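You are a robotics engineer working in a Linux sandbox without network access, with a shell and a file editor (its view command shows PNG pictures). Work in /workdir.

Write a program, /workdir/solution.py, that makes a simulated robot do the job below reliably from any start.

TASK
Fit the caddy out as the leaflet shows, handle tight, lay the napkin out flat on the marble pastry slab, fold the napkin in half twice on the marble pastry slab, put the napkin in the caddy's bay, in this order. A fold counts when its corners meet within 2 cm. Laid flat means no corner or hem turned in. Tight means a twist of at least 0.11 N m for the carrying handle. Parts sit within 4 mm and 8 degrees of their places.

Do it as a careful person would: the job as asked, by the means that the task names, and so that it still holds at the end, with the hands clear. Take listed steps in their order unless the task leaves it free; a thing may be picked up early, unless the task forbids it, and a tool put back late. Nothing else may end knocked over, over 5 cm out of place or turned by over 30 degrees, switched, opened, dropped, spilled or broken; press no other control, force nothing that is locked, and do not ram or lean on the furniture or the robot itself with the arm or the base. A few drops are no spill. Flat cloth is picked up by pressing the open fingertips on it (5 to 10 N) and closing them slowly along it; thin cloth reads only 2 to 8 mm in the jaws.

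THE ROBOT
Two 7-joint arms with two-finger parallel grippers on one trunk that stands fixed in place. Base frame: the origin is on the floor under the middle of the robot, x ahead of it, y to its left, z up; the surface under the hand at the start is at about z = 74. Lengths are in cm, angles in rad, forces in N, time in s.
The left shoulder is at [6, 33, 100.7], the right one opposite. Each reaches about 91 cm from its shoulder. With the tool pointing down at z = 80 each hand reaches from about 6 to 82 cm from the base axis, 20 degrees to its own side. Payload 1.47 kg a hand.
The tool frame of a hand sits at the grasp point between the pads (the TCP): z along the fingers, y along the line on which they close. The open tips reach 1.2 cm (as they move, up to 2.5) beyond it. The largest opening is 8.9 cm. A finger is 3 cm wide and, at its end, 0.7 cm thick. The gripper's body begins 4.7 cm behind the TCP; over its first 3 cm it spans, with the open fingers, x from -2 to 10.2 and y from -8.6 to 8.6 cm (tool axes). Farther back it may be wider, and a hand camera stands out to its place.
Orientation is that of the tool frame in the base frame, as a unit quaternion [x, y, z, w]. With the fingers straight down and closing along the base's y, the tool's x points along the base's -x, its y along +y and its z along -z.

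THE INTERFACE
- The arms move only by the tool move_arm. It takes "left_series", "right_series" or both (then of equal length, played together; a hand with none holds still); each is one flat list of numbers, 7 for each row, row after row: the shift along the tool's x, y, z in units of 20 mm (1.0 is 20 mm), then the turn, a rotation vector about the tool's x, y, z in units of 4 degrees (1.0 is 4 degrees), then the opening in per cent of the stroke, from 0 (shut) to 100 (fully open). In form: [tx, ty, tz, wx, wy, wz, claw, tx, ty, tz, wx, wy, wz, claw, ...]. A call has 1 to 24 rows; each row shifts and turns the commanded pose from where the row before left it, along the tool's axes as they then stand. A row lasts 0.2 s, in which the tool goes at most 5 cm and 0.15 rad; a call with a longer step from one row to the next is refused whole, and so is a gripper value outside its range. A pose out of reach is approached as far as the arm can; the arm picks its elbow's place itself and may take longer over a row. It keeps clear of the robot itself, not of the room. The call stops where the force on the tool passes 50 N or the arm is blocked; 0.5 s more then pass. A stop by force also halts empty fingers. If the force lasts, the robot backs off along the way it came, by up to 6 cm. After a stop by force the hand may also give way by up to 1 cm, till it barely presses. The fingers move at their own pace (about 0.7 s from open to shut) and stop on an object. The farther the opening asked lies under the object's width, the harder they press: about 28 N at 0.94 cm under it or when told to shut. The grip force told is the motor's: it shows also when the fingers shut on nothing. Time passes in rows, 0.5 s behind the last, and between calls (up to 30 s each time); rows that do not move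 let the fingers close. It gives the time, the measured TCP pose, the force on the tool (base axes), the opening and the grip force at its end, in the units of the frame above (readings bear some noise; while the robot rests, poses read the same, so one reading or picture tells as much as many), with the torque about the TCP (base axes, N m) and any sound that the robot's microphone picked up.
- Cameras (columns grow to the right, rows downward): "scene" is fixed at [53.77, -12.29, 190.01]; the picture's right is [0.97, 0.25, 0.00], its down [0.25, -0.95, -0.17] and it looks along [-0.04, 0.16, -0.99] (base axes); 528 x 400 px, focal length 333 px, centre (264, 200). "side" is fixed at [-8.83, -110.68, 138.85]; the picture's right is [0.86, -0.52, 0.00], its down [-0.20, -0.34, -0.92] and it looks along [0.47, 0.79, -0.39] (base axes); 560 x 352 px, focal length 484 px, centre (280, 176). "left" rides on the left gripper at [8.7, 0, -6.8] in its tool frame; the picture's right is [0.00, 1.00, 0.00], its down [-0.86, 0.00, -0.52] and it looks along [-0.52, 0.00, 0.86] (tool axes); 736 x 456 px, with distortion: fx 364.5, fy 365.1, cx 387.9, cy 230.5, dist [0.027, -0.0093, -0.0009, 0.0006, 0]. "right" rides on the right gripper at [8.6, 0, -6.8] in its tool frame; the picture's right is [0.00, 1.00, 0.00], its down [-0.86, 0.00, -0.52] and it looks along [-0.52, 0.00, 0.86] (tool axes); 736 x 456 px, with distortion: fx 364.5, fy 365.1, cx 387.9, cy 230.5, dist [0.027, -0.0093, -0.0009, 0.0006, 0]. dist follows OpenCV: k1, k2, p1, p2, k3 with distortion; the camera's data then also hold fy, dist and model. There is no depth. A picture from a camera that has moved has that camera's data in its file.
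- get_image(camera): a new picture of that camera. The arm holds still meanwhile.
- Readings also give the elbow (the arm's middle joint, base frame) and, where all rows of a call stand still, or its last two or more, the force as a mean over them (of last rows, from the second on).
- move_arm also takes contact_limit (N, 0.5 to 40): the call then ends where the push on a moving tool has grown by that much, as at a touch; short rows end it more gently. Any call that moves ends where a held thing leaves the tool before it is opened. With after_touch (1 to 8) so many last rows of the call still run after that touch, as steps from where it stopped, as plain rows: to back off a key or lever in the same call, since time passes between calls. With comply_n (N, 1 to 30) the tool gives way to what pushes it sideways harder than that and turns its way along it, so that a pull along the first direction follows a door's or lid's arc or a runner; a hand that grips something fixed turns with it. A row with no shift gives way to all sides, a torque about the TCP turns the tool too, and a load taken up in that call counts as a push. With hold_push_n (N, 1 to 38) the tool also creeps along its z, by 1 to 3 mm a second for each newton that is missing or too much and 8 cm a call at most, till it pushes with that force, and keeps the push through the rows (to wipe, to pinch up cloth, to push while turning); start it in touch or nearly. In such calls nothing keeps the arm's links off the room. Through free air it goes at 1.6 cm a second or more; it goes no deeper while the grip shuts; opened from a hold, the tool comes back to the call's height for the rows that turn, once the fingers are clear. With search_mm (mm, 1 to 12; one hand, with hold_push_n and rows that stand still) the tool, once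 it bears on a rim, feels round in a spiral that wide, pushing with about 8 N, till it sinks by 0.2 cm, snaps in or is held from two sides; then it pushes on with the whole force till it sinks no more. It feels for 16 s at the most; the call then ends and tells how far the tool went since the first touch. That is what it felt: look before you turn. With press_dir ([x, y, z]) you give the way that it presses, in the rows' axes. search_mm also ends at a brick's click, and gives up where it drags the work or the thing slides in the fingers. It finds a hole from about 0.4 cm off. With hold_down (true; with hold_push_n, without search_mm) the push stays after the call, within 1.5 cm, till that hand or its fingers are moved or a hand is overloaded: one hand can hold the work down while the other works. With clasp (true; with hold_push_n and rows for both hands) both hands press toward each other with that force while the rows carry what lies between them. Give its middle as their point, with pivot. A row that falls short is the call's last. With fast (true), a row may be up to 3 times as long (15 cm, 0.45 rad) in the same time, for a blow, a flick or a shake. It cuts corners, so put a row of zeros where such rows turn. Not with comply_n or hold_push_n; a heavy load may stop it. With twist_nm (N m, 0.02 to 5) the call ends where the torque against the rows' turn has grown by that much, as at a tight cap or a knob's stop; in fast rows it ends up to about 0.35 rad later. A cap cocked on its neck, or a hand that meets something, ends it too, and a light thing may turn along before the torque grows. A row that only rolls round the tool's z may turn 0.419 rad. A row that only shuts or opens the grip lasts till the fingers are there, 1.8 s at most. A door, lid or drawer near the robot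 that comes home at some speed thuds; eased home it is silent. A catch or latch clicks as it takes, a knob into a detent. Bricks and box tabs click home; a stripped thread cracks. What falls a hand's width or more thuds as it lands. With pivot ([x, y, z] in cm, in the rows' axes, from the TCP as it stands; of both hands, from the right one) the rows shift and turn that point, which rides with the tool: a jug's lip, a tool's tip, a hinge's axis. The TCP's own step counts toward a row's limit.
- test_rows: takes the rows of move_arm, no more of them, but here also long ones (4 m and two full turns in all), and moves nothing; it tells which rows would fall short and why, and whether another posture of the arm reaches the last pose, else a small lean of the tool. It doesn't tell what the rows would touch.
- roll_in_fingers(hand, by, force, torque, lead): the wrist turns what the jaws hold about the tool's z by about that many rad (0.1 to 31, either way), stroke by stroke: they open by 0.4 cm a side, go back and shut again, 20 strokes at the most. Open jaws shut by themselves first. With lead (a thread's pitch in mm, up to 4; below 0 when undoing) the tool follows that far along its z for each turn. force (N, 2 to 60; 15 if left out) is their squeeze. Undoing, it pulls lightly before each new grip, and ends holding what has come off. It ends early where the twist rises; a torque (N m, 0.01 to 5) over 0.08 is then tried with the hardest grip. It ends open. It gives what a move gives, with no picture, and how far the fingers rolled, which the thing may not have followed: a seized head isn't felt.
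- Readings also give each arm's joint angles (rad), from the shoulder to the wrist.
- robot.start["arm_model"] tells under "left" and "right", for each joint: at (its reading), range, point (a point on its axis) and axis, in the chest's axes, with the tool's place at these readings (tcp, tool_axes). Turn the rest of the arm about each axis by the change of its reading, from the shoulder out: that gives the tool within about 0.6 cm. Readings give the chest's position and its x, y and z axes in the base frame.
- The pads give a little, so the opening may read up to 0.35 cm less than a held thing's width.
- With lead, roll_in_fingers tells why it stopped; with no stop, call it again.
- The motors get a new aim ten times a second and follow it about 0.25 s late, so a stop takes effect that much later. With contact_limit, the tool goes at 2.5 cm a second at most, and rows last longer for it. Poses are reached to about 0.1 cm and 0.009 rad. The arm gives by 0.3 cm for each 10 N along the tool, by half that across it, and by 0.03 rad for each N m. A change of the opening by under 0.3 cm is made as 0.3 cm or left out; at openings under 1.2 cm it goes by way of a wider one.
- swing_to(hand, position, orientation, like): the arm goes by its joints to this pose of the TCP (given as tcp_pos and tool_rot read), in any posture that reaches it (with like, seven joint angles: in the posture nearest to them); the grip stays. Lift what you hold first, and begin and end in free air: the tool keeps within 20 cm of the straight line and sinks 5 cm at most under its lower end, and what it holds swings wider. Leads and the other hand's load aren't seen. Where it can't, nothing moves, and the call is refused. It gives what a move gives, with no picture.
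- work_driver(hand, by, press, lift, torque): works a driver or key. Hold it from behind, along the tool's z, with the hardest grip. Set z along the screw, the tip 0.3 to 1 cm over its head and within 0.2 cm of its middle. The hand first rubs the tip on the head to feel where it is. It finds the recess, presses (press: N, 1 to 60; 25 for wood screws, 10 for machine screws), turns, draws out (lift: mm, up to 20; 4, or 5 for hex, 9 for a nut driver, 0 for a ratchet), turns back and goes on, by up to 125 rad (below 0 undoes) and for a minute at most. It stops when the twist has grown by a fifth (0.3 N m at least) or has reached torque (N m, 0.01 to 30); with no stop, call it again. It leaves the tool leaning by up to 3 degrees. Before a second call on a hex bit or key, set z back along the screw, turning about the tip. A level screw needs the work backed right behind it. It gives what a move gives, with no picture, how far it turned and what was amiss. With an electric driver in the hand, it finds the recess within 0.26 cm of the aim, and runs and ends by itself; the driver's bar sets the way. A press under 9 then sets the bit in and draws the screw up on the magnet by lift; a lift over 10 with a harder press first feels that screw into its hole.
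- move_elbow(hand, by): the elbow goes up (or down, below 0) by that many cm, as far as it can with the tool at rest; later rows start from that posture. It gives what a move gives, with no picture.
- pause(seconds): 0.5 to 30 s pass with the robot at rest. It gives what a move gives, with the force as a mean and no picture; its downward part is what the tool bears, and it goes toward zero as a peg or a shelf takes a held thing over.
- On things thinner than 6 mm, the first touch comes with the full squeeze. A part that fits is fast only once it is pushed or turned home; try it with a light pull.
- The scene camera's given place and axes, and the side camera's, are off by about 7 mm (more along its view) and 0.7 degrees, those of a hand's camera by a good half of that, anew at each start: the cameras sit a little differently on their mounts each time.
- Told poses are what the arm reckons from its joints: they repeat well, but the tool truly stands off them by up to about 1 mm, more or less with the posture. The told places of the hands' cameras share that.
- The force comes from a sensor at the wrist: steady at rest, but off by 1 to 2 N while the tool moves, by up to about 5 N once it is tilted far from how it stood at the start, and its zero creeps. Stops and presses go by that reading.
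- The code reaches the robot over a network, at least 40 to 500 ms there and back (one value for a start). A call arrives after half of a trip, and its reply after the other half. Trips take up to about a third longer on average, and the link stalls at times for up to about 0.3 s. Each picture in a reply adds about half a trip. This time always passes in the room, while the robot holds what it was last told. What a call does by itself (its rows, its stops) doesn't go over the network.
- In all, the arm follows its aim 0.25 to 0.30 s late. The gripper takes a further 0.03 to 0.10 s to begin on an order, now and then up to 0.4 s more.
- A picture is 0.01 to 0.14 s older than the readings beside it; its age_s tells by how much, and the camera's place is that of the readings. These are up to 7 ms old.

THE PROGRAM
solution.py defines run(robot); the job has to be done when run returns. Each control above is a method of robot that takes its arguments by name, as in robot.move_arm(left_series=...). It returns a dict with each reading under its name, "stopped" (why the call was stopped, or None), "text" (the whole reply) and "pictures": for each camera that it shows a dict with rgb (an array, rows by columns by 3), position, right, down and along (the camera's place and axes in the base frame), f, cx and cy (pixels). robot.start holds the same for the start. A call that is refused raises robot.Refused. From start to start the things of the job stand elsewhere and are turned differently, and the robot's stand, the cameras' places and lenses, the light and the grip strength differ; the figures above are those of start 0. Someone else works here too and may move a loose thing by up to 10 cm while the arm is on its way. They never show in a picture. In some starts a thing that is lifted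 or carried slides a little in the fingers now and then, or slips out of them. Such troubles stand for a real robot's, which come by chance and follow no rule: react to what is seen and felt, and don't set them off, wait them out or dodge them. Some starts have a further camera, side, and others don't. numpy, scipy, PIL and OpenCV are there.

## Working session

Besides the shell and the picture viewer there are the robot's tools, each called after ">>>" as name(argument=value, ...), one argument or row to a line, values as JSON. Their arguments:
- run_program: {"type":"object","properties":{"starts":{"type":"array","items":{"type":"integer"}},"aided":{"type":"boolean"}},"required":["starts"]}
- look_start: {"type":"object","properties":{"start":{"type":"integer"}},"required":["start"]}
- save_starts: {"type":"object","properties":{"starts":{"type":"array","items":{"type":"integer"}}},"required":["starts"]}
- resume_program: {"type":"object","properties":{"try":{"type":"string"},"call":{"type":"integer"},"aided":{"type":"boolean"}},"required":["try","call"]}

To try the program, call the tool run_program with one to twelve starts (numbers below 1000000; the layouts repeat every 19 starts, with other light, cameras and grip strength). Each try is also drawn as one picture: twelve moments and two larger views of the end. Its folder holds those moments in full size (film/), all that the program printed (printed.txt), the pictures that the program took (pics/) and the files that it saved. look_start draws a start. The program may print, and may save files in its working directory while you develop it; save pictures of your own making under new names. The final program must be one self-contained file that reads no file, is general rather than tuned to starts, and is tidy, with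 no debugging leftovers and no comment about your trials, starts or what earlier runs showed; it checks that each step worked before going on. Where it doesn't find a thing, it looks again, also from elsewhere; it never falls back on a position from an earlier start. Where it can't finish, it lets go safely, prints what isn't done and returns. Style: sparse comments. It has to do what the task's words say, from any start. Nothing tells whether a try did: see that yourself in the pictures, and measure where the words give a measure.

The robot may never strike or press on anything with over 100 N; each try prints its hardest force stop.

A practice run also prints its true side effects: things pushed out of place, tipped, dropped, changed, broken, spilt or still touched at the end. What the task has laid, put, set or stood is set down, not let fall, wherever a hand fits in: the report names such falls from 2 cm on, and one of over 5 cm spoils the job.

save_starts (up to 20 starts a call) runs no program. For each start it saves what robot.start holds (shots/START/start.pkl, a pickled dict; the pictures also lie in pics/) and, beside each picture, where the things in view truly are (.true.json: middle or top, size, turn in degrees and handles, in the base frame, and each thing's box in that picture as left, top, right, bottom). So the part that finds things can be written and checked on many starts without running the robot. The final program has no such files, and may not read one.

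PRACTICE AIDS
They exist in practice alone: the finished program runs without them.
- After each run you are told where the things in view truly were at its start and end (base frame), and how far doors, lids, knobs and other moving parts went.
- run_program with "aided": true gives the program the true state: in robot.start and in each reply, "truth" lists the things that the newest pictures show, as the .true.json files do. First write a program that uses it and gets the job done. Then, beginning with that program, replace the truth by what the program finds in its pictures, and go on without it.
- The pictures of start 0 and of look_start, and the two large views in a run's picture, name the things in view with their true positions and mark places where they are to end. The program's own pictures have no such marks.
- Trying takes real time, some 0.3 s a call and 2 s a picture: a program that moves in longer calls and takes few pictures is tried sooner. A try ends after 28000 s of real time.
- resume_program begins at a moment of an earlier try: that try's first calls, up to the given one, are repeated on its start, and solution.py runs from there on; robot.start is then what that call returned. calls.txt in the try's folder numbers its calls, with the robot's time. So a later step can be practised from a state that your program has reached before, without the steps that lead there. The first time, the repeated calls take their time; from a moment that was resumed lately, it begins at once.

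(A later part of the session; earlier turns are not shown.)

```bash
cd /workdir && cat src/core.py src/room.py
```

```text
"""Fits out the table caddy, then lays out, folds and stows the napkin."""
import copy
import itertools
import math
from contextlib import suppress
from functools import cached_property

import cv2
import numpy as np
from scipy import ndimage
from scipy.optimize import least_squares
from scipy.spatial.transform import Rotation

HANDS = ("left", "right")
UP = np.array([0.0, 0.0, 1.0])
STROKE = 8.9
TIP, FINGER = 2.45, 1.5
CAMERA = np.array([8.7, 0, -6.8])


class Failed(Exception):
    """A step that cannot be done."""


class Halted(Exception):
    """A move that ended before its goal."""


class Slipped(Halted):
    """A move that ended because a held thing left the fingers."""


# ---------------------------------------------------------------- geometry

def unit(v):
    v = np.asarray(v, float)
    return v / (np.linalg.norm(v, axis=-1, keepdims=True) + 1e-12)


def norm(v):
    return float(np.linalg.norm(v))


def wrap(angle):
    return (angle + np.pi) % (2 * np.pi) - np.pi


def ray(angle):
    return np.array([math.cos(angle), math.sin(angle)])


def bearing(v):
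    return math.atan2(v[1], v[0])


def across(v):
    return np.array([-v[1], v[0]])


def at(xy, z):
    xy = np.asarray(xy, float)[..., :2]
    return np.concatenate([xy, np.broadcast_to(z, xy.shape[:-1])[..., None]], -1)


def ramp(value, zero, one):
    return np.clip((value - zero) / (one - zero), 0, 1)


def turn(rotvec):
    return Rotation.from_rotvec(rotvec).as_matrix()


def rotvec(matrix):
    return Rotation.from_matrix(matrix).as_rotvec()


def swing(start, end):
    """The rotation vector of the shortest turn from one direction to another."""
    normal = np.cross(start, end)
    return unit(normal) * math.atan2(norm(normal), np.dot(start, end))


def tool(heading, lean=0.0, toward=None):
    """Tool axes with the camera's side at `heading` and the fingers leaning toward `toward`."""
    c, s = ray(heading)
    toward = heading if toward is None else toward
    tilt = np.stack([lean * np.sin(toward), -lean * np.cos(toward), 0 * lean], -1)
    return turn(tilt) @ np.array([[c, s, 0], [s, -c, 0], [0, 0, -1.0]])


def split(axes):
    """Tool axes as (swing away from straight down, heading)."""
    tilt = swing(-UP, axes[:, 2])
    return tilt, bearing(turn(-tilt) @ axes[:, 0])


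def aimed(eye, target, heading):
    """The pose at which the hand's camera stands at `eye` and has `target` in the clear part of its picture."""
    axes = tool(heading)
    axes = turn(swing(axes @ (-0.36, 0, 0.93), target - eye)) @ axes
    return eye - axes @ CAMERA, axes


def tip_length(width):
    return float(np.interp(width, [0, 1.7, 3.5, 5.3, 7.1, 8.9], [2.45, 2.52, 2.44, 2.25, 1.83, 1.22]))


def lattice(*axes):
    return np.stack(np.meshgrid(*axes, indexing="ij"), -1).reshape(-1, len(axes)).astype(float)


class Rect:
    def __init__(self, centre, angle, size=(0, 0)):
        self.centre, self.angle, self.size = np.asarray(centre, float)[:2], angle, np.asarray(size, float)
        self.axes = np.array([ray(angle), across(ray(angle))])

    def local(self, xy):
        return (np.asarray(xy, float)[..., :2] - self.centre) @ self.axes.T

    def world(self, local):
        return self.centre + np.asarray(local, float)[..., :2] @ self.axes

    def margin(self, xy):
        """How far inside the rectangle; below zero outside."""
        return (self.size / 2 - abs(self.local(xy))).min(-1)

    def corners(self):
        return self.world(np.array([(-1, -1), (1, -1), (1, 1), (-1, 1)]) * self.size / 2)


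# ---------------------------------------------------------------- pictures

def pixel_values(image, pixels):
    flat = pixels.astype(np.float32).reshape(-1, 2)
    values = cv2.remap(image, np.resize(flat, (len(flat) // 512 + 1, 512, 2)), None, cv2.INTER_LINEAR)
    return values.reshape((-1,) + image.shape[2:])[:len(flat)].reshape(pixels.shape[:-1] + image.shape[2:])


class View:
    """A picture with the place of its camera."""

    def __init__(self, picture, hand=None, pose=None, width=None, mount=None, white=None):
        self.rgb = np.asarray(picture["rgb"])
        self.hand, self.pose, self.width, self.white = hand, pose, width, white
        axes = np.array([picture["right"], picture["down"], picture["along"]], float).T
        self.told = (np.array(picture["position"], float), Rotation.from_matrix(axes).as_matrix())
        self.focal = np.array([picture["f"], picture.get("fy", picture["f"])], float)
        self.centre = np.array([picture["cx"], picture["cy"]], float) - 0.5
        self.dist = np.array(picture.get("dist", np.zeros(5)), float)
        self.correct(np.zeros(6) if mount is None else mount)
        self.clear = np.ones(self.rgb.shape[:2], np.float32)
        if pose is not None:
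            half, tip = width / 2, tip_length(width) + 0.3
            for side in (-1, 1):
                corners = [(x, side * y, z) for x in (-1.8, 1.8)
                           for y, z in ((half - 0.2, tip), (half + 1.2, tip), (half - 0.2, -4.7),
                                        (half + 2.4, tip - 4.2), (half + 4.4, -4.7))]
                self.hide(pose[0] + np.array(corners) @ pose[1].T)

    def correct(self, mount):
        origin, axes = self.told
        self.origin, self.axes = origin + axes @ mount[:3], axes @ turn(mount[3:])
        return self

    def hide(self, points):
        cv2.fillConvexPoly(self.clear, cv2.convexHull(self.project(points).round().astype(np.int32)), 0)

    def without(self, hulls):
        """The same picture with these bodies masked."""
        view = copy.copy(self)
        view.clear = self.clear.copy()
        for points in hulls:
            if ((points - self.origin) @ self.axes[:, 2]).min() > 1:
                view.hide(points)
        return view

    def _distort(self, x, y):
        k1, k2, p1, p2, k3 = self.dist
        x, y = np.clip(x, -9, 9), np.clip(y, -9, 9)
        r2 = np.minimum(x * x + y * y, 2.5)
        gain = 1 + r2 * (k1 + r2 * (k2 + r2 * k3))
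        return (x * gain + 2 * p1 * x * y + p2 * (r2 + 2 * x * x),
                y * gain + p1 * (r2 + 2 * y * y) + 2 * p2 * x * y)

    def project(self, points):
        local = (np.asarray(points, float) - self.origin) @ self.axes
        depth = np.maximum(local[..., 2], 1e-3)
        x, y = self._distort(local[..., 0] / depth, local[..., 1] / depth)
        return np.stack([x, y], -1) * self.focal + self.centre

    def sample(self, image, points):
        return pixel_values(image, self.project(points))

    def sees(self, points):
        return self.sample(self.clear, points) > 0.99

    @cached_property
    def soft(self):
        return cv2.GaussianBlur(self.rgb.astype(np.float32), (0, 0), 0.8) + 4

    @cached_property
    def paints(self):
        """How much each pixel looks like each of the things' surfaces, from 0 to 1."""
        red, light, blue = np.moveaxis(np.log(self.soft / np.float32(self.white)), -1, 0)
        red, blue = red - light, blue - light
        walnut = ramp(red + 0.6 * blue, 0.09, 0.16) * ramp(light, -0.45, -0.7)
        return {"silver": ramp(blue, -0.2, -0.08) * ramp(red, 0.14, 0.07) * ramp(light, -1.3, -0.9),
                "cream": ramp(light, -0.95, -0.65) * ramp(blue, -0.48, -0.33),
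                "black": ramp(light, -0.85, -1.25) * (1 - walnut * ramp(blue, -0.35, -0.25)),
                "green": ramp(red + 0.38 * blue, -0.04, -0.12) * ramp(red, 0.17, 0.1),
                "yellow": ramp(blue, -0.42, -0.62) * ramp(red, 0.07, 0.13) * ramp(red + 0.4 * blue, 0.05, 0.0),
                "walnut": walnut, "dark": ramp(light, -0.6, -1.0)}


class Grid:
    """A level map: rows run along x, columns along y."""

    def __init__(self, centre, half, step, z):
        self.step, self.z = step, z
        self.corner = np.asarray(centre[:2], float) - half
        self.shape = tuple(int(round(n)) + 1 for n in 2 * np.broadcast_to(half, 2) / step)
        self.xy = self.place(np.moveaxis(np.indices(self.shape), 0, -1))
        self.points = at(self.xy, z)

    def place(self, cells):
        return self.corner + np.asarray(cells, float) * self.step

    def cell(self, xy):
        return (np.asarray(xy, float)[..., :2] - self.corner) / self.step

    def read(self, image, xy):
        return pixel_values(image.astype(np.float32), self.cell(xy)[..., ::-1])


def fit_edges(views, curves, spread, reaches=(6, 3.5, 2.5)):
    """Shifts a model onto the edges in the pictures; gives the shift and the share of edges found in place.

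    curves(view, shift) gives the edge points in sight as a function of the shift, and their directions.
    Each picture may also be off by about a pixel as a whole.
    """
    count, spread = len(spread), np.array(spread, float)
    x = np.zeros(count + 2 * len(views))
    for reach in reaches:
        steps, slopes, gaps, weights, total = np.arange(-reach, reach + 0.1, 0.5), [], [], [], 0
        for index, view in enumerate(views):
            points, ways = curves(view, x[:count] * spread)
            pixels = view.project(points(x[:count] * spread))
            normals = unit(view.project(points(x[:count] * spread) + 0.01 * ways) - pixels)[:, ::-1] * (-1, 1)
            slope, own = np.zeros((len(pixels), len(x))), slice(count + 2 * index, count + 2 * index + 2)
            for i, nudge in enumerate(0.01 * np.eye(count)):
                slope[:, i] = 100 * ((view.project(points((x[:count] + nudge) * spread)) - pixels) * normals).sum(1)
            slope[:, own] = 0.6 * normals
            probes = (pixels + 0.6 * x[own])[:, None] + steps[:, None] * normals[:, None]
            ahead, behind = (pixel_values(view.soft, probes + side * normals[:, None]) for side in (1, -1))
            change = (ahead - behind) / (ahead + behind + 1).mean(1, keepdims=True)
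            change = 2 * np.linalg.norm(2 * change - change[..., 1:2] * (1.6, 1.3, 1.6), axis=-1)
            peak = np.argmax(change * np.exp(-0.7 * (steps / reach) ** 2), 1)
            strength = change[np.arange(len(peak)), peak]
            near = np.maximum(change - 0.7 * strength[:, None], 0) * (abs(steps - steps[peak, None]) < 2.1) + 1e-9
            seen = pixel_values(view.clear, probes).min(1) > 0.99
            slopes.append(slope)
            gaps.append(near @ steps / near.sum(1) + slope @ x)
            weights.append(seen * ramp(strength, 0.05, 0.14))
            total += seen.sum()
        slopes, gaps, weights = map(np.concatenate, (slopes, gaps, weights))
        for _ in range(8):
            misfit = slopes @ x - gaps
            trust = 0.5 * weights / (1 + (misfit / (0.25 * reach)) ** 2)
            x = np.linalg.solve(slopes.T * trust @ slopes + np.eye(len(x)), slopes.T * trust @ gaps)
    return x[:count] * spread, float(weights @ ramp(abs(misfit), 1.6, 0.8) / max(total, 20))


# ---------------------------------------------------------------- robot

class Rig:
    """The two arms and their cameras, addressed by poses in the base frame."""

    def __init__(self, robot):
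        self.robot, self.state = robot, robot.start
        self.grip = dict.fromkeys(HANDS, 100.0)
        self.mount, self.white = {}, {}
        chest = np.array(robot.start["chest position"], float)
        model = robot.start["arm_model"]
        self.shoulder = {hand: chest + model[hand]["point"][0] for hand in HANDS}
        self.sense = {hand: -np.sign(np.dot(model[hand]["axis"][6], model[hand]["tool_axes"][2]))
                      for hand in HANDS}
        self.home = {hand: [*model[hand]["at"][:6], 0.0] for hand in HANDS}
        self.table = 74.0

    def pose(self, hand):
        return (np.array(self.state[hand + "_tcp_pos"], float),
                Rotation.from_quat(self.state[hand + "_tool_rot"]).as_matrix())

    def width(self, hand):
        return float(self.state[hand + "_gripper_width"])

    def force(self, hand):
        return np.array(self.state.get(hand + "_mean force", self.state[hand + "_ft_force"]), float)

    def outward(self, hand, point):
        return bearing(np.asarray(point)[:2] - self.shoulder[hand][:2])

    def wrist(self, hand):
        """How far the camera's side is turned from pointing away from the shoulder."""
        position, axes = self.pose(hand)
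        joint = self.sense[hand] * self.state[hand + "_joint angles"][6]
        return joint + wrap(split(axes)[1] - self.outward(hand, position) - joint)

    def slack(self, hand, position, axes):
        """How much farther the arm could stretch, or fold, at this pose."""
        arm = position - 24.7 * axes[..., 2] - self.shoulder[hand]
        along = (arm * axes[..., 2]).sum(-1)
        stretch = np.hypot(along, np.sqrt((arm * arm).sum(-1) - along ** 2) - 7.6)
        return np.min([64.4 - stretch, np.linalg.norm(arm[..., :2], axis=-1) - 20.0, position[..., 0] - 21.0], axis=0)

    def in_reach(self, hand, position, axes):
        """The nearest pose toward or away from the shoulder that the arm reaches."""
        shifts = np.arange(-40, 40, 0.5)
        positions = position + np.outer(shifts, at(ray(self.outward(hand, position)), 0))
        return positions[np.argmax(np.minimum(self.slack(hand, positions, axes), 0.6) - 0.01 * abs(shifts))], axes

    def call(self, name, **arguments):
        try:
            self.state = getattr(self.robot, name)(**arguments)
        except self.robot.Refused as refusal:
            raise Halted(str(refusal)) from refusal
        return self.state["stopped"]

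    def look(self, camera):
        hand = ()
        if camera in HANDS:
            self.call("pause", seconds=0.5)
            hand = camera, self.pose(camera), self.width(camera), self.mount.get(camera)
        return View(self.picture(camera), *hand, white=self.white.get(camera))

    def picture(self, camera):
        return self.robot.get_image(camera=camera)["pictures"][camera]

    def leg(self, hand, start, end, wrist, step):
        """The poses between two poses, turning the way that the wrist can."""
        (p0, r0), (p1, r1) = start, end
        (swing0, heading0), (swing1, heading1) = split(r0), split(r1)
        spin = wrap(heading1 - heading0)
        after = wrist + spin - wrap(self.outward(hand, p1) - self.outward(hand, p0))
        if abs(after) > max(np.pi, abs(wrist)) and abs(spin) > 0.15:
            spin, after = spin - math.copysign(2 * np.pi, after), after - math.copysign(2 * np.pi, after)
        tilt = norm(swing1 - swing0)
        turning = math.hypot(spin, tilt) + 0.3 * min(abs(spin), tilt)
        count = max(norm(p1 - p0) / step, turning / 0.145, 1)

        def pose_at(t):
            return p0 + t * (p1 - p0), turn(swing0 + t * (swing1 - swing0)) @ tool(heading0 + t * spin)

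        return math.ceil(count - 1e-6), pose_at, after

    def trace(self, stations, step=4.5):
        """Each hand's (position, axes, grip) row by row, through stations that give hands such a triple.

        None keeps a value; a station may also give its own "step" and a least number of "rows".
        """
        hands = [hand for hand in HANDS if any(hand in station for station in stations)]
        trace = {hand: [(*self.pose(hand), self.grip[hand])] for hand in hands}
        wrist = {hand: self.wrist(hand) for hand in hands}
        for station in stations:
            legs = {}
            for hand in hands:
                given = tuple(station.get(hand, ())) + (None,) * 3
                position, axes, grip = (old if new is None else new for old, new in zip(trace[hand][-1], given))
                rows, pose_at, wrist[hand] = self.leg(hand, trace[hand][-1][:2], (position, axes), wrist[hand],
                                                      station.get("step", step))
                legs[hand] = rows, pose_at, float(np.clip(grip, 0, 100))
            count = max(max(rows for rows, _, _ in legs.values()), station.get("rows", 1))
            for hand, (_, pose_at, grip) in legs.items():
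                trace[hand] += [(*pose_at((i + 1) / count), grip) for i in range(count)]
        return trace

    def play(self, rows, **options):
        """Runs rows for one hand or both; tells whether they ended at a touch that was asked for."""
        total = len(next(iter(rows.values())))
        size = math.ceil(total / math.ceil(total / 24))
        for first in range(0, total, size):
            parts = {hand: part[first:first + size] for hand, part in rows.items()}
            self.grip.update({hand: part[-1][6] for hand, part in parts.items()})
            stopped = self.call("move_arm", **options, **{hand + "_series": [float(v) for row in part for v in row]
                                                          for hand, part in parts.items()})
            if stopped and "left the tool" in stopped:
                raise Slipped(stopped)
            if stopped and ("passed its limit" in stopped or "blocked" in stopped):
                raise Halted(stopped)
            if stopped:
                return True
        return False

    @staticmethod
    def rows(trace):
        return [[*(r0.T @ (p1 - p0) / 2), *(np.degrees(rotvec(r0.T @ r1)) / 4), grip]
                for (p0, r0, _), (p1, r1, grip) in zip(trace, trace[1:])]

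    def possible(self, stations):
        """Asks the robot whether its arms could follow the stations."""
        series = {}
        for hand, trace in self.trace(stations).items():
            picks = np.unique(np.linspace(0, len(trace) - 1, 25).round().astype(int))
            series[hand + "_series"] = np.ravel(self.rows([trace[i] for i in picks])).tolist()
        try:
            return "fall short" not in self.robot.test_rows(**series)["text"]
        except self.robot.Refused:
            return True

    def move(self, stations, step=4.5, **options):
        traces = self.trace(stations, step)
        touched = self.play({hand: self.rows(trace) for hand, trace in traces.items()}, **options)
        if not options and any(norm(self.pose(hand)[0] - trace[-1][0]) > 1.5 for hand, trace in traces.items()):
            raise Halted("a pose is out of reach")
        return touched

    def go(self, hand, *stops, step=4.5, **options):
        return self.move([{hand: stop} for stop in stops], step, **options)

    def above(self, hand, height, grip=None):
        """The hand's pose, raised if it is lower than this over the table."""
        position, axes = self.pose(hand)
        return *self.in_reach(hand, at(position, max(position[2], self.table + height)), axes), grip

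    def over(self, hand, spot, height, offset=(0, 0)):
        """The pose for a picture of a spot on the table."""
        eye = at(np.add(spot[:2], offset), self.table + height)
        return self.in_reach(hand, *aimed(eye, at(spot, self.table), self.outward(hand, spot)))

    def parked(self, hand):
        side = np.sign(self.shoulder[hand][1])
        return at(self.shoulder[hand][:2] + [34, 10 * side], self.table + 34), tool(0.3 * side, 0.25)
# ---------------------------------------------------------------- room for the hands

# The hand behind its fingers as spheres (x, y, z, radius) in the tool's axes.
BODY = np.array([(0, 0, -6.7, 2.0), (0, 3.3, -6.7, 2.0), (0, -3.3, -6.7, 2.0), (0, 6.5, -6.8, 2.2),
                 (0, -6.5, -6.8, 2.2), (4.2, 0, -7.0, 2.3), (8.0, 1.6, -7.1, 2.5), (8.0, -1.6, -7.1, 2.5),
                 (6, 0, -12, 3.0), (0, 0, -12, 4.4), (0, 0, -18, 5.2), (0, 0, -25, 5.5)])
FOREARM, UPPER_ARM, LINKS = 35.1, 29.8, np.linspace(0, 1, 5)
ARM_RADII = np.concatenate([BODY[:, 3], np.full(len(LINKS), 6.0)])
WRIST_RANGE = 2.85
AMPLE = 3.0


def finger_shape(width):
    y, tip = width / 2, tip_length(width)
    one = np.array([(x, y + 0.38, tip - 0.4, 0.42) for x in (-1.1, 0, 1.1)]
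                   + [(x, y + 0.6, tip - 1.7, 0.62) for x in (-0.9, 0.9)]
                   + [(x, y + 1.1, tip - 3.4, 1.1) for x in (-0.5, 0.5)] + [(0, y + 2.0, -3.4, 1.9)])
    return np.concatenate([one, one * (1, -1, 1, 1)])


SOLID_HAND = np.concatenate([finger_shape(width) for width in (STROKE, 6, 3, 0)])


class Room:
    """Boxes with rounded sides that the hands keep clear of, and ways between them."""

    def __init__(self, rig):
        self.rig, self.boxes = rig, {}

    def add(self, name, rect, top, radius=0.0):
        self.boxes[name] = rect, top, radius

    def distance(self, points, skip=()):
        nearest = np.full(points.shape[:-1], 99.0)
        for name, (rect, top, radius) in self.boxes.items():
            if name not in skip:
                beside = np.linalg.norm(np.maximum(abs(rect.local(points)) - rect.size / 2, 0), axis=-1)
                nearest = np.minimum(nearest, np.hypot(np.maximum(beside - radius, 0), np.maximum(points[..., 2] - top, 0)))
        return nearest

    def arm(self, hand, positions, axes):
        body = positions[:, None] + BODY[:, :3] @ axes.transpose(0, 2, 1)
        back = self.rig.shoulder[hand] - body[:, -1]
        wrist = body[:, -1] + 7.6 * unit(back - axes[..., 2] * (back * axes[..., 2]).sum(1, keepdims=True))
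        span = np.linalg.norm(self.rig.shoulder[hand] - wrist, axis=1, keepdims=True)
        way, along = (self.rig.shoulder[hand] - wrist) / span, (span ** 2 + FOREARM ** 2 - UPPER_ARM ** 2) / (2 * span)
        forearm = along * way + np.sqrt(np.maximum(FOREARM ** 2 - along ** 2, 0)) * unit(UP - way * way[:, 2:])
        return np.concatenate([body, wrist[:, None] + LINKS[:, None] * forearm[:, None]], 1)

    def margins(self, hand, positions, axes, front, skip=(), floor=None):
        """The least room left in each pose by the arm and by the spheres at its front."""
        arm, ahead = self.arm(hand, positions, axes), positions[:, None] + front[:, :3] @ axes.transpose(0, 2, 1)
        room = [4 * self.rig.slack(hand, positions, axes),
                (self.distance(np.concatenate([arm, ahead], 1), skip) - np.append(ARM_RADII, front[:, 3])).min(1),
                (arm[..., 2] - ARM_RADII).min(1) - max(self.rig.table, floor or 0)]
        if floor:
            room.append((ahead[..., 2] - front[:, 3]).min(1) - floor + 0.4)
        return np.min(room, axis=0)

    def travel(self, hand, goal, front, floor, skip=(), grip=None, wanted=2.0):
        """Takes a hand to a pose by the lowest way that leaves the wanted room."""
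        rig = self.rig
        start, ways = rig.pose(hand), []
        lowest = min((p + front[:, :3] @ axes.T)[:, 2].min() - p[2] for p, axes in (start, goal)) - front[:, 3].min()
        pose_at = rig.leg(hand, start, goal, rig.wrist(hand), 1)[1]
        aside = at(across(unit((goal[0] - start[0])[:2])), 0)
        options = lattice((0, 1.5, 3, 5, 8, 12, 17, 26), (0, -6, 6, -12, 12), (0.5, 1, 0))
        for lift, detour, turned in sorted(options, key=lambda option: abs(option) @ (1, 0.15, 0)):
            first, last = (rig.in_reach(hand, at(p, max(p[2], floor + 0.7 - lowest + lift)), axes) for p, axes in (start, goal))
            middle = rig.in_reach(hand, (first[0] + last[0]) / 2 + detour * aside, pose_at(turned)[1])
            way = [first, (*middle, grip), last, goal]
            trace = rig.trace([{hand: stop} for stop in way], 1.5)[hand]
            positions, axes = (np.array(column) for column in list(zip(*trace))[:2])
            level = np.linalg.norm(positions[:, None, :2] - [start[0][:2], goal[0][:2]], axis=-1).min(1) > 1.0
            level |= np.array([min(norm(r - start[1]), norm(r - goal[1])) > 0.2 for r in axes])
            margin = self.margins(hand, positions, axes, front, skip)[level].min(initial=AMPLE)
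            ways.append((margin - 0.002 * len(ways), way))
            if margin > wanted:
                break
        rig.go(hand, *max(ways, key=lambda way: way[0])[1])

    def reach(self, hand, goal, grip=None):
        self.travel(hand, goal, SOLID_HAND, self.rig.table + 9, grip=grip)

    def park(self, hand):
        """Takes a hand out of the way, after the other one if that blocks it."""
        rig, other = self.rig, HANDS[hand == "left"]
        if norm(rig.pose(hand)[0] - rig.parked(hand)[0]) < 1:
            return
        for mover in (hand, other, hand):
            with suppress(Halted):
                self.reach(mover, rig.parked(mover), 100)
                if mover == hand:
                    return
        self.unwind(hand)

    def unwind(self, hand):
        """Parks a hand by the arm's joints, in the posture that the arm began with."""
        rig, (position, axes) = self.rig, self.rig.parked(hand)
        with suppress(Halted):
            rig.go(hand, rig.above(hand, 34))
        rig.call("swing_to", hand=hand, position=position.tolist(), like=rig.home[hand],
                 orientation=Rotation.from_matrix(axes).as_quat().tolist())

    def view(self, hand, spot, height, offset):
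        try:
            self.reach(hand, self.rig.over(hand, spot, height, offset), 100)
        except Halted:
            self.park(hand)
            self.reach(hand, self.rig.over(hand, spot, height, offset), 100)
        return self.rig.look(hand)

    def postures(self, grips, leans, front, stiffness):
        """For hands given as (fingertips, heading, wrist) the best of their (lean, toward): score and axes."""
        options = []
        for hand, (tips, heading, wrist) in grips.items():
            choices = np.array(leans(hand, tips, heading))
            axes = tool(heading, choices[:, 0], choices[:, 1])
            positions = tips - TIP * axes[..., 2]
            margin = np.minimum(self.margins(hand, positions, axes, front), min(AMPLE, 10 * (WRIST_RANGE - abs(wrist))))
            options.append((margin, choices[:, 0] ** 2 - choices[:, 0].min() ** 2, axes, self.arm(hand, positions, axes)))
        score, cost = options[0][:2]
        if len(options) == 2:
            (margin0, cost0, _, arm0), (margin1, cost1, _, arm1) = options
            apart = np.linalg.norm(arm0[:, None, :, None] - arm1[None, :, None], axis=-1)
            apart = (apart - ARM_RADII[:, None] - ARM_RADII).min((2, 3))
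            score, cost = np.minimum(np.minimum.outer(margin0, margin1), apart - 1.0), np.add.outer(cost0, cost1)
        score = np.minimum(score, score / (1 + stiffness * cost))
        best = np.unravel_index(np.argmax(score - 2 * cost), score.shape)
        return float(score[best]), {hand: option[2][i] for hand, option, i in zip(grips, options, best)}


def calibrate(rig, hand, spot):
    """Finds how a camera sits on its mount, with bare marble behind the fingers."""
    for heading in rig.outward(hand, spot) + np.array([0.0, 0.5]):
        views = []
        for height in (21, 14):
            position = at(spot + 0.25 * height * ray(heading), rig.table + height)
            rig.go(hand, (*rig.in_reach(hand, position, tool(heading, 0.4)), 100))
            views.append(rig.look(hand))
        rig.mount[hand] = fit_mount(views)
        if rig.mount[hand] is not None:
            return


def survey(rig, room):
    """Finds the slab, the leaflet and the table's height, and calibrates the cameras on the way."""
    for shift in ((0, 0), (10, 0), (0, 12), (0, -12)):
        spots = {hand: rig.shoulder[hand][:2] * (1, 0.75) + (43, 0) + shift for hand in HANDS}
        rig.move([{hand: rig.above(hand, 34, 100) for hand in HANDS},
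                  {hand: rig.over(hand, spots[hand], 52, (-10, 0)) for hand in HANDS}])
        views = [rig.look(camera) for camera in ("left", "right", "scene")]
        slab, bare = find_slab(views, rig.table)
        if slab:
            break
    else:
        raise Failed("the marble slab was not found")
    rig.move([{hand: rig.over(hand, spots[hand] * (1, 0.6) + (27, 10), 44, (-36, spots[hand][1] / 2)) for hand in HANDS}])
    views += [rig.look(hand) for hand in HANDS]
    rig.move([{hand: rig.parked(hand) for hand in HANDS}])
    for hand in HANDS:
        calibrate(rig, hand, bare)
        if hand == "right":
            rig.go(hand, (at(bare, rig.table + 5), tool(rig.outward(hand, bare))))
            if rig.go(hand, (at(bare, rig.table - 1), None), step=0.4, contact_limit=2):
                rig.call("pause", seconds=0.5)
                rig.table = rig.pose(hand)[0][2] - tip_length(rig.width(hand)) + 0.03 * rig.force(hand)[2]
        rig.go(hand, rig.above(hand, 16), rig.parked(hand))
    for view in views:
        view.correct(np.zeros(6) if rig.mount.get(view.hand) is None else rig.mount[view.hand])
    slab = refine_slab([view for view in views if view.hand], slab, rig.table)
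    for view in views:
        white = marble_white(view, slab, rig.table)
        view.white = rig.white.setdefault(view.hand or "scene", np.array([215.0, 205, 190]) if white is None else white)
    leaflet = find_leaflet(views, slab, rig.table)
    log(rig, 'survey', slab.centre, slab.angle, rig.table, 'leaf', leaflet and (leaflet.centre, np.degrees(leaflet.angle)), find_leaflet.info, rig.mount, rig.white)
    if leaflet is None:
        raise Failed("the leaflet was not found")
    for level in range(1, 5):
        room.add(f"leaflet {level}", Rect(leaflet.centre, leaflet.angle, (LEAFLET[0] * (1.25 - level / 4), LEAFLET[1])),
                 rig.table + LEAFLET_HEIGHT * level / 4, 0.3)
    return slab, views
```

```bash
cd /workdir && cat src/cloth_see.py src/dbg.py src/dbgc.py src/exp7.py; cat sm.py; cat c11.py
```

```text
# ---------------------------------------------------------------- seeing the napkin

SIDE = 33.0
PITCH = SIDE / 8
STRIPE = 0.75
CHECK = PITCH - STRIPE


def disc(radius):
    size = 2 * int(round(radius)) + 1
    return cv2.getStructuringElement(cv2.MORPH_ELLIPSE, (size, size))


def largest(mask):
    labels, _ = ndimage.label(mask)
    return ndimage.binary_fill_holes(labels == 1 + np.argmax(np.bincount(labels.ravel())[1:]))


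class Hem:
    """A straight stretch of the napkin's own edge, with the cloth on its left."""

    def __init__(self, start, end):
        self.ends, self.length, self.way = np.array([start, end]), norm(end - start), unit(end - start)
        self.inward = across(self.way)
        self.checks, self.corner = [], [0.0, 0.0]


class Cloth:
    """The napkin as pictures from above show it: outline, whole checks and hems."""

    def __init__(self, views, centre, z, slab):
        self.grid = grid = Grid(centre, 42, 0.125, z)
        self.rgb, self.seen = np.zeros(grid.shape + (3,), np.uint8), np.zeros(grid.shape, bool)
        for view in views:
            seen = view.sees(grid.points)
            self.rgb[seen], self.seen = view.sample(view.rgb, grid.points)[seen], self.seen | seen
        self.tone = greenness(self.rgb)
        sure = self.seen & (self.tone > 0.25)
        if sure.sum() * grid.step ** 2 < 30:
            raise Failed("the napkin is not in view")
        green = (self.seen & (self.tone > 0.33 * np.median(self.tone[sure]))).astype(np.uint8)
        green = cv2.morphologyEx(green, cv2.MORPH_OPEN, disc(1))
        self.mask = self._with_border(largest(cv2.morphologyEx(green, cv2.MORPH_CLOSE, disc(1.1 / grid.step))), slab)
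        self.green = (green > 0) & self.mask
        self.area = self.mask.sum() * grid.step ** 2
        self.centre = grid.xy[self.mask].mean(0)
        self.cut = grid.xy[ndimage.binary_dilation(self.mask, iterations=8) & ~self.seen]
        contour = max(cv2.findContours(self.mask.astype(np.uint8), cv2.RETR_EXTERNAL,
                                       cv2.CHAIN_APPROX_NONE)[0], key=len)
        self.outline = grid.place(contour[:, 0, ::-1])
        if cv2.contourArea(self.outline.astype(np.float32), oriented=True) < 0:
            self.outline = self.outline[::-1]
        self.checks = self._whole_checks()
        self.hems = self._hems()

    def _with_border(self, mask, slab):
        """Adds the pale stripes along the edge, which are yellower than the marble beside them."""
        logs = np.log(cv2.GaussianBlur(self.rgb.astype(np.float32), (0, 0), 1.0) + 4)
        tint, away = logs[..., 1] - logs[..., 2], ndimage.distance_transform_edt(~mask) * self.grid.step
        marble = self.seen & (slab.margin(self.grid.xy) > 0.5)
        ring = (marble & (away > 1.3) & (away < 3)).astype(np.float32)
        beside = cv2.GaussianBlur(tint * ring, (0, 0), 12) / (cv2.GaussianBlur(ring, (0, 0), 12) + 1e-6)
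        pale = marble & (away < 1.1) & (tint > beside + 0.065)
        return largest(mask | cv2.morphologyEx((mask | pale).astype(np.uint8), cv2.MORPH_OPEN, disc(2)))

    @cached_property
    def shape(self):
        """The rectangle that fits the outline best."""
        centre, size, angle = cv2.minAreaRect(self.outline.astype(np.float32))
        rect = Rect(centre, math.radians(angle), size)
        for _ in range(3):
            local = rect.local(self.outline)
            axis = np.argmin(rect.size / 2 - abs(local), 1)
            sides = [local[(axis == i) & (sign * local[:, i] > 0)] for i in (0, 1) for sign in (-1, 1)]
            if min(map(len, sides)) < 10:
                break
            spread = np.concatenate([(side - side.mean(0)) @ (1, 1j) * (1j if i < 2 else 1) for i, side in enumerate(sides)])
            low, high = np.reshape([np.median(side[:, i // 2]) for i, side in enumerate(sides)], (2, 2)).T
            rect = Rect(rect.world((low + high) / 2), rect.angle + np.angle((spread ** 2).sum()) / 2, high - low)
        return rect

    @cached_property
    def flaws(self):
        """How far the outline strays from its rectangle, and how far it stays from that one's corners."""
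        return (float(abs(self.shape.margin(self.outline)).max()),
                float(np.linalg.norm(self.outline[:, None] - self.shape.corners(), axis=-1).min(0).max()))

    @cached_property
    def sides(self):
        """The distances between the outline's corners."""
        local = self.shape.local(self.outline)
        corners = local[np.argmax(local @ np.array([(-1, 1, 1, -1), (-1, -1, 1, 1)]), 0)]
        return np.linalg.norm(corners - np.roll(corners, 1, 0), axis=1)

    def bite(self, point, reach=3.7):
        """The middle of the cloth that lies near a point of the outline."""
        cloth = self.grid.xy[self.mask]
        return cloth[np.linalg.norm(cloth - point, axis=1) < reach].mean(0)

    def covers(self, xy):
        return self.grid.read(self.mask, xy) > 0.5

    def _whole_checks(self):
        checks = []
        labels, _ = ndimage.label(self.green)
        for index, box in enumerate(ndimage.find_objects(labels), 1):
            xy = self.grid.xy[box][labels[box] == index]
            area = len(xy) * self.grid.step ** 2
            if not 0.72 * CHECK ** 2 < area < 1.3 * CHECK ** 2:
                continue
            centre = xy.mean(0)
            angle = (np.angle(np.sum(((xy - centre) @ [1, 1j]) ** 4)) + np.pi) / 4
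            local = (xy - centre) @ np.array([ray(angle), across(ray(angle))]).T
            sides = np.ptp(local, axis=0)
            if area > 0.86 * sides.prod() and np.all(abs(sides - CHECK) < 0.65):
                checks.append((centre, angle))
        return checks

    def _hems(self):
        hems = []
        probe = np.array([(out, side) for out in (1.5, 2.2, 2.9) for side in (-1.1, 0, 1.1)])
        for (centre, angle), quarter in itertools.product(self.checks, range(4)):
            out = ray(angle + quarter * np.pi / 2)
            edge = centre + out * CHECK / 2
            beyond = edge + probe @ np.array([out, across(out)])
            if self.covers(beyond).any() or self.grid.read(self.seen, beyond).min() < 0.5:
                continue
            found = Hem(*self._follow(self.outline[np.argmin(np.linalg.norm(self.outline - edge, axis=1))], across(out)))
            if abs(found.way @ out) > 0.13 or not -0.5 < (edge - found.ends[0]) @ found.inward < STRIPE + 0.5:
                continue
            for hem in hems:
                if np.linalg.norm(hem.ends - found.ends, axis=1).max() < 2.5:
                    break
            else:
                hems.append(hem := found)
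            hem.checks.append(centre)
        for hem, other, end in itertools.product(hems, hems, (0, 1)):
            if abs(other.way @ hem.way) < 0.25 and norm(other.ends[1 - end] - hem.ends[end]) < 2.6:
                reach = (other.ends[0] - hem.ends[0]) @ other.inward / (hem.way @ other.inward)
                gap = np.linalg.norm(self.outline - hem.ends[0] - reach * hem.way, axis=1).min()
                hem.corner[end] = 1.0 if gap < 0.55 else 0.5
        return [hem for hem in hems if len(hem.checks) > 1 or any(hem.corner)]

    def tips(self):
        """Jutting points of the outline as (likeness to a true corner, place, way out), best first."""
        steps = np.linalg.norm(np.diff(self.outline, axis=0, append=self.outline[:1]), axis=1)
        run = np.cumsum(steps) - steps

        def outline_at(offset):
            return np.stack([np.interp(run + offset, run, xy, period=steps.sum()) for xy in self.outline.T], -1)

        arms = [(outline_at(5.0 * side) - outline_at(0.5 * side)) @ [1, 1j] for side in (-1, 1)]
        bend = np.angle(-arms[1] / arms[0])
        slope = np.gradient(cv2.GaussianBlur(self.tone, (0, 0), 1.0))
        slope = (slope[0] + 1j * slope[1]) * ndimage.binary_erosion(self.mask, iterations=6)
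        weave = slope ** 4 / (abs(slope) ** 2 + 1e-9)
        tips = []
        for i in np.flatnonzero((bend > 0.6) & (bend == ndimage.maximum_filter1d(bend, 41, mode="wrap"))):
            out = np.angle(-sum(arm[i] / abs(arm[i]) for arm in arms))
            near = np.linalg.norm(self.grid.xy - self.outline[i], axis=-1) < 8.0
            grain = weave[near].sum() / (abs(weave[near]).sum() + 1e-9)
            square = np.mean([np.real(grain * np.conj(arm[i] / abs(arm[i])) ** 4) for arm in arms])
            tips.append((square - 0.6 * abs(bend[i] - np.pi / 2), self.outline[i], ray(out)))
        return sorted(tips, key=lambda tip: -tip[0])

    def vertices(self, tips):
        """The corners of the outline's hull as (likeness to a true corner, place)."""
        hull = cv2.approxPolyDP(cv2.convexHull(self.outline.astype(np.float32)), 1.0, True)[:, 0].astype(float)
        corners = [(hem.corner[end], hem.ends[end]) for hem in self.hems for end in (0, 1)]
        corners += [(0.5 * max(likeness, 0) + 0.5 * ramp(norm(place - self.centre), 16, 22), place) for likeness, place, _ in tips]
        return [(max([likeness for likeness, place in corners if norm(place - vertex) < 2.5], default=0), vertex) for vertex in hull]

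    def _follow(self, point, way):
        """The ends of the straight run of the outline through a point."""
        count = len(self.outline)
        middle = int(np.argmin(np.linalg.norm(self.outline - point, axis=1)))
        ring = np.roll(self.outline, count // 2 - middle, axis=0)
        for tolerance in (0.7, 0.9, 1.0):
            off = np.flatnonzero(abs((ring - point) @ across(way)) > tolerance)
            first = off[off < count // 2].max(initial=-1) + 1
            run = ring[first:off[off > count // 2].min(initial=count)]
            along = (run - point) @ way
            core = run[(along > along.min() + 0.8) & (along < along.max() - 0.8)]
            if len(core) > 20:
                point, fitted = core.mean(0), np.linalg.svd(core - core.mean(0), full_matrices=False)[2][0]
                way = fitted * np.sign(fitted @ way)
        along, off = (run - point) @ way, (run - point) @ across(way)
        ends = []
        for limit, sign in ((along.min(), 1), (along.max(), -1)):
            near = abs(along - limit - 2.0 * sign) < 1.0
            ends.append(point + limit * way + (np.median(off[near]) if near.any() else 0) * across(way))
        return ends
import pickle, time, traceback
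T0 = time.time(); LOG = open('log.txt', 'w')
def fmt(x):
    if isinstance(x, (np.ndarray, float, np.floating)): return np.round(x, 2).tolist()
    if isinstance(x, (tuple, list)): return [fmt(y) for y in x]
    if isinstance(x, dict): return {k: fmt(y) for k, y in x.items() if k not in ('box', 'size', 'name')}
    return x
def log(rig, *a):
    print('[%.0f/%.0f]' % (rig.state['time_s'], time.time() - T0), *[fmt(x) for x in a], file=LOG, flush=True)
TRUTH = {}
NPIC = [0]
def err(name, place):
    o = TRUTH.get({'handle': 'carrying handle', 'lid': 'mustard pot lid'}.get(name, name))
    return o and (place.along(SHAPES[name].height / 2) - o['centre'], o['tilt'])
def picture(self, camera):
    reply = self.robot.get_image(camera=camera)
    picture = reply["pictures"][camera]
    for o in reply.get('truth') or []: TRUTH[o['name']] = o
    args = (camera, self.pose(camera), self.width(camera)) if camera in HANDS else ()
    NPIC[0] += 1
    pic = dict(picture); pic['rgb'] = cv2.imencode('.png', np.asarray(pic['rgb']))[1]
    pickle.dump(dict(picture=pic, args=args, mount=self.mount.get(camera), white=self.white.get(camera), table=self.table, truth=reply.get('truth'), time=self.state['time_s']), open('view_%03d_%s.pkl' % (NPIC[0], camera), 'wb'))
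    return picture
Rig.picture = picture
_call = Rig.call
def call(self, name, **kw):
    try: return _call(self, name, **kw)
    finally:
        for line in self.state['text'].split('\n'):
            if 'out of reach' in line or 'sound' in line or 'clear of' in line or ('stop' in line and 'as was asked' not in line and 'so far' not in line): log(self, '  !', line[:200])
Rig.call = call
_look = Napkin.look
def look(self):
    TRUTH.pop('napkin', None)
    cloth = _look(self); n = TRUTH.get('napkin')
    extra = ()
    if n:
        q = np.array(n['own_corners']); d = sorted(norm(a - b) for a, b in itertools.combinations(q, 2))
        extra = 'open', n['lies_open'], 'top', n.get('top_z'), 'gaps', np.round(d, 1), 'z', q[:, 2]
    log(self.rig, 'LOOK', NPIC[0], *extra, 'area', cloth.area / SIDE ** 2, 'size', cloth.shape.size, 'side', cloth.sides.min(), 'flaws', cloth.flaws, 'cut', len(cloth.cut), 'hems', [(round(h.length), sum(h.corner)) for h in cloth.hems])
    return cloth
Napkin.look = look
def log_plan(self, plan, options, t):
    if not plan: return log(self.rig, 'NO PLAN', [(round(w), h.kind) for w, h in options])
    hold, path, st = plan
    log(self.rig, 'LAY', hold.kind, hold.frame.centre, round(np.degrees(hold.frame.angle)), 2 * hold.points[0, 1], 'sense', hold.sense, list(st[0]), 'to', path[-1][0].centre - self.slab.centre, round(np.degrees(wrap(path[-1][0].angle + np.pi * (hold.sense < 0)))),
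        'lean', [norm(split(r)[0]) for _, r in st[0].values()], [norm(split(r)[0]) for _, r in st[-1].values()], 'best', max((round(w), h.kind) for w, h in options), 'cpu', time.process_time() - t, 'tests', TESTS[:]); TESTS.clear()
TESTS = []
_possible = Rig.possible
def possible(self, stations):
    ok = _possible(self, stations); TESTS.append(ok and 1 or LAST[0]); return ok
Rig.possible = possible
LAST = ['']
def spy(robot):
    inner = robot.test_rows
    def test_rows(**k):
        try: r = inner(**k)
        except robot.Refused as e:
            print('test refused', e, file=LOG, flush=True); raise
        LAST[0] = r['text'].replace(' hand would fall short:', '').replace('the arm would meet', '')[:50]; return r
    robot.test_rows = test_rows
def setup(robot):
    rig = Rig(robot); room = Room(rig)
    for o in robot.start.get('truth', []): TRUTH[o['name']] = o
    slab, views = survey(rig, room)
    fitter = Fitter(rig, room, slab, views)
    for name, shape in SHAPES.items():
        fitter.seated.add(name); fitter.note(name, fitter.seat(name))
        o = TRUTH.get({'handle': 'carrying handle', 'lid': 'mustard pot lid'}.get(name, name))
        if o: room.add('loose ' + name, Rect(o['centre'], 0), o['centre'][2] + shape.height / 2, shape.radius)
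    return rig, room, slab, fitter

def run(robot):
    try:
        try: spy(robot)
        except Exception: pass
        rig, room, slab, fitter = setup(robot)
        Napkin(rig, room, slab, fitter.caddy).do()
    except Exception:
        print(traceback.format_exc(), file=LOG, flush=True)
import sys,glob,re
run=sys.argv[1]
for d in sorted(glob.glob(f'runs/{run}_start*'),key=lambda d:int(d.split('start')[1])):
    if len(sys.argv)>2 and d.split('start')[1] not in sys.argv[2:]: continue
    print('==',d)
    cur=''
    for l in open(d+'/log.txt'):
        m=re.match(r'\[(\d+)/(\d+)\] (.*)',l)
        if not m: continue
        t=m.group(3)
        if t.startswith('LOOK'):
            n=t.split()[1]; op=re.search(r'open (\S+)',t).group(1); sz=re.search(r'size \[(.*?)\]',t).group(1); sd=re.search(r'side (\S+)',t).group(1); fl=re.search(r'flaws \[(.*?)\]',t).group(1)
            sz=sorted(float(x) for x in sz.split(','))
            cur+=f' => #{n} {op} {sz[0]:.1f}x{sz[1]:.1f} s{float(sd):.1f} f{max(float(x) for x in fl.split(",")):.1f}'
        elif t.startswith('STAGE'):
            print(cur,'S'+t.split()[1]); cur=''
        elif t.startswith('LAY'):
            cur+=t.split()[1]+('+' if 'sense 1' in t else '-')
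        elif t.startswith('widths'):
            cur+=' '+'/'.join('%d'%round(100*float(x)) for x in t[8:-1].split(','))
        elif t.startswith('HALT'): cur+=' HALT'
        elif t.startswith('NO'): cur+=' NOPLAN '
    print(cur)
# c11.py RUN COLS start[:a-b|:i,j] ...
from lv import *
import re,glob
from tr import truth
ns=lib('core','survey','cloth_see'); globals().update(ns)
run=sys.argv[1]; N=int(sys.argv[2]); ims=[];lab=[]
TRU=os.environ.get('TRU')
for a in sys.argv[3:]:
    s,_,sel=a.partition(':'); s=int(s)
    want=None
    if sel:
        want=set()
        for q in sel.split(','):
            lo,_,hi=q.partition('-'); want|=set(range(int(lo),int(hi or lo)+1))
    d=f'runs/{run}_start{s}'
    txt=open(d+'/log.txt').read(); parts=txt.split('LOOK ')[1:]; slab=Rect(truth(s%19)['marble pastry slab']['top'],0,SLAB)
    for p in parts:
        k=int(p.split()[0])
        if want and k not in want: continue
        m=re.search(r'LAY (\w+) \[(\S+), (\S+)\] (\S+) (\S+) sense (\S+)',p); o=re.search(r'open (\S+)',p)
        vs=[load(glob.glob(f'{d}/view_{k:03d}_*.pkl')[0],ns)]
        if (f:=glob.glob(f'{d}/view_{k-1:03d}_*.pkl')) and vs[0].time-(w:=load(f[0],ns)).time<8: vs.insert(0,w)
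        v=vs[-1]; c=Cloth(vs,v.truth['napkin']['centre'] if v.truth and 'napkin' in v.truth else slab.centre,74.2,slab)
        if m:
            fr=Rect((float(m[2]),float(m[3])),np.radians(float(m[4])))
            for q in fr.world([(0,float(m[5])/2),(0,-float(m[5])/2)]): cv2.circle(c.rgb,tuple(int(round(t)) for t in c.grid.cell(q)[::-1]),9,(0,255,255),2)
        W=1800//N; ims.append(cv2.resize(draw_cloth(c,v,crop=int(os.environ.get('CROP',23)),tips=False),(W,W),interpolation=cv2.INTER_AREA)); lab.append(f"{s}#{k} {o and o[1]} {m[1]+m[6] if m else ''}")
mont(ims,N,'/tmp/a.png',lab)
```

```bash
cd /workdir && grep -v "  ! " runs/044_start67/log.txt | tail -42 | cut -c1-250; echo; grep -v "  ! " runs/044_start61/log.txt | grep -A12 -B12 "LAY stow" | cut -c1-250 | head -40
```

```text
[440/1147] LOOK 20 open 0.99 top 75.0 gaps [32.2, 33.0, 33.1, 33.1, 46.0, 47.0] z [74.3, 74.1, 74.2, 74.1] area 1.01 size [33.06, 33.18] side 31.82 flaws [0.84, 1.08] cut 0 hems [[32, 2.0], [33, 2.0], [33, 1.5], [33, 1.5]]
[440/1147] STAGE 1 0
[440/1148] LAY fold [58.82, -31.5] 4 27.78 sense -1 ['left', 'right'] to [-19.08, -2.35] -176 lean [0.12, 0.03] [0.0, 0.0] best [3, 'fold'] cpu 0.1 tests [1, 1]
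[463/1198] scoop [4.08, 5.4] [5.19, 6.81]
[463/1198] widths [0.0, 0.08]
[478/1224] LOOK 21 open 0.97 top 75.0 gaps [32.5, 32.5, 32.7, 32.9, 45.8, 46.5] z [74.7, 74.1, 74.2, 74.1] area 0.98 size [32.1, 33.08] side 31.43 flaws [0.85, 0.88] cut 0 hems [[32, 2.0], [32, 2.0], [31, 1.5], [32, 1.5]]
[478/1224] STAGE 1 1
[478/1225] LAY fold [58.57, -31.43] 5 27.68 sense -1 ['left', 'right'] to [-18.33, -2.81] -175 lean [0.12, 0.03] [0.0, 0.0] best [3, 'fold'] cpu 0.09 tests [1, 1]
[496/1259] scoop [4.47, 4.73] [5.44, 7.34]
[496/1259] widths [0.19, 0.16]
[498/1266] widths [0.19, 0.16]
[502/1284] widths [0.19, 0.16]
[514/1310] LOOK 22 open 0.5 top 75.8 gaps [1.4, 1.6, 31.9, 32.5, 33.0, 33.6] z [75.0, 75.0, 74.1, 74.2] area 0.5 size [16.24, 33.19] side 15.61 flaws [0.74, 0.73] cut 0 hems [[16, 2.0], [33, 1.5], [16, 1.5], [34, 2.0]]
[514/1310] STAGE 2 0
[514/1311] LAY fold [37.29, -46.74] -85 0.0 sense -1 ['right'] to [-14.39, 10.01] 95 lean [0.03] [0.0] best [4, 'fold'] cpu 0.02 tests [1]
[525/1337] scoop [6.14] [8.23]
[525/1337] widths [0.51]
[527/1344] widths [0.49]
[530/1364] widths [0.49]
[537/1382] LOOK 23 open 0.26 top 75.9 gaps [0.8, 1.1, 1.4, 1.7, 1.9, 2.1] z [74.1, 74.9, 75.8, 74.3] area 0.25 size [16.28, 16.65] side 15.63 flaws [0.35, 0.42] cut 0 hems [[16, 2.0], [17, 1.5], [16, 1.5], [16, 2.0]]
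[537/1382] STAGE 3 0
[537/1382] LAY stow [36.16, -31.98] -85 0.0 sense 1 ['right'] to [-9.69, 31.33] -160 lean [0.55] [0.0] best [0, 'stow'] cpu 0.03 tests [1]
[548/1409] scoop [-0.02] [3.96]
[548/1409] widths [0.0]
[556/1428] LOOK 24 open 0.26 top 75.8 gaps [0.9, 1.1, 1.5, 1.6, 1.8, 2.0] z [74.1, 74.9, 75.7, 74.3] area 0.25 size [16.29, 16.4] side 15.26 flaws [0.52, 0.39] cut 0 hems [[16, 2.0], [17, 1.5], [16, 1.5], [16, 2.0]]
[556/1428] STAGE 3 1
[556/1429] LAY stow [36.19, -31.62] -85 0.0 sense 1 ['right'] to [-9.69, 31.33] -160 lean [0.55] [0.0] best [0, 'stow'] cpu 0.03 tests [1]
[571/1477] scoop [0.0] [6.09]
[571/1477] widths [0.0]
[579/1495] LOOK 25 open 0.26 top 75.8 gaps [0.9, 1.1, 1.5, 1.6, 1.7, 2.0] z [74.1, 74.9, 75.7, 74.3] area 0.25 size [16.34, 16.38] side 15.26 flaws [0.51, 0.58] cut 0 hems [[16, 2.0], [17, 1.5], [16, 1.5], [16, 2.0]]
[579/1495] STAGE 3 2
[579/1496] LAY stow [36.13, -31.42] -85 0.0 sense 1 ['right'] to [-9.69, 31.33] -160 lean [0.55] [0.0] best [0, 'stow'] cpu 0.03 tests [1]
[590/1521] scoop [0.35] [4.75]
[590/1521] widths [0.0]
Traceback (most recent call last):
  File "solution.py", line 2121, in run
    Napkin(rig, room, slab, fitter.caddy).do()
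    ~~~~~~~~~~~~~~~~~~~~~~~~~~~~~~~~~~~~~~~~^^
  File "solution.py", line 2034, in do
    raise Failed("the napkin is not " + ("laid flat", "folded", "folded a second time", "in the bay")[self.stage])
<run_path>.Failed: the napkin is not in the bay


[415/994] widths [0.15, 0.13]
[417/1002] widths [0.15, 0.13]
[421/1020] widths [0.15, 0.13]
[433/1051] LOOK 20 open 0.51 top 76.5 gaps [1.8, 2.3, 30.7, 31.7, 32.3, 33.4] z [74.1, 75.0, 76.5, 75.7] area 0.49 size [16.07, 33.11] side 14.7 flaws [1.12, 0.55] cut 0 hems [[34, 1.5], [15, 2.0], [16, 1.0], [33, 1.5]]
[433/1051] STAGE 2 0
[433/1052] LAY fold [42.59, -40.94] -84 0.0 sense -1 ['right'] to [-14.47, 14.02] 96 lean [0.03] [0.0] best [4, 'fold'] cpu 0.03 tests [1, 1]
[448/1104] scoop [6.72] [8.38]
[448/1104] widths [0.48]
[450/1112] widths [0.43]
[454/1131] widths [0.43]
[460/1149] LOOK 21 open 0.26 top 79.2 gaps [1.5, 4.2, 4.2, 4.3, 4.8, 5.2] z [79.2, 75.0, 75.9, 74.4] area 0.24 size [16.05, 16.43] side 15.06 flaws [1.03, 0.41] cut 0 hems [[12, 1.0], [17, 2.0], [17, 2.0], [17, 2.0], [16, 2.0]]
[460/1149] STAGE 3 0
[460/1150] LAY stow [41.15, -26.42] -84 0.0 sense 1 ['right'] to [3.33, 33.32] 1 lean [0.55] [0.0] best [0, 'stow'] cpu 0.02 tests [1]
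[471/1171] scoop [0.05] [4.79]
[471/1171] widths [0.2]
[478/1187] LOOK 22 open 0.26 top 79.2 gaps [1.4, 4.1, 4.3, 4.3, 4.8, 5.1] z [79.2, 75.0, 75.8, 74.4] area 0.24 size [16.1, 16.45] side 15.34 flaws [1.19, 0.45] cut 0 hems [[11, 1.0], [17, 2.0], [17, 2.0], [17, 2.0], [16, 2.0]]
[478/1187] STAGE 3 1
[478/1187] LAY stow [41.04, -25.9] -84 0.0 sense 1 ['right'] to [3.33, 33.32] 1 lean [0.55] [0.0] best [0, 'stow'] cpu 0.03 tests [1]
[493/1224] scoop [1.75] [3.16]
[493/1224] widths [0.52]
[496/1241] widths [0.2]
[505/1276] LOOK 23 open 0.2 top 78.5 gaps [3.2, 3.5, 3.7, 4.1, 5.1, 6.8] z [74.1, 74.1, 74.1, 74.2] area 0.19 size [14.64, 14.47] side 11.39 flaws [2.16, 1.5] cut 0 hems [[15, 1.5], [8, 0.5], [10, 1.0]]
[505/1276] STAGE 0 0
[505/1283] LAY tip [35.31, -15.5] 133 0.0 sense -1 ['right'] to [24.64, -9.16] -30 lean [0.0] [0.1] best [0, 'tip'] cpu 3.62 tests [1, 1, 1, 1]
[523/1339] widths [0.0]
[530/1357] LOOK 24 open 0.21 top 78.7 gaps [2.9, 3.2, 3.7, 3.8, 4.8, 6.6] z [74.1, 74.1, 74.1, 74.2] area 0.2 size [15.23, 14.55] side 11.63 flaws [1.87, 1.83] cut 0 hems [[15, 1.0], [10, 1.0]]
[530/1357] STAGE 0 1
[530/1364] LAY tip [45.87, -16.9] 38 0.0 sense 1 ['right'] to [24.64, -9.16] -30 lean [0.0] [0.1] best [0, 'tip'] cpu 3.93 tests [1, 1, 1]
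[547/1419] widths [0.2]
[548/1433] widths [0.2]
```

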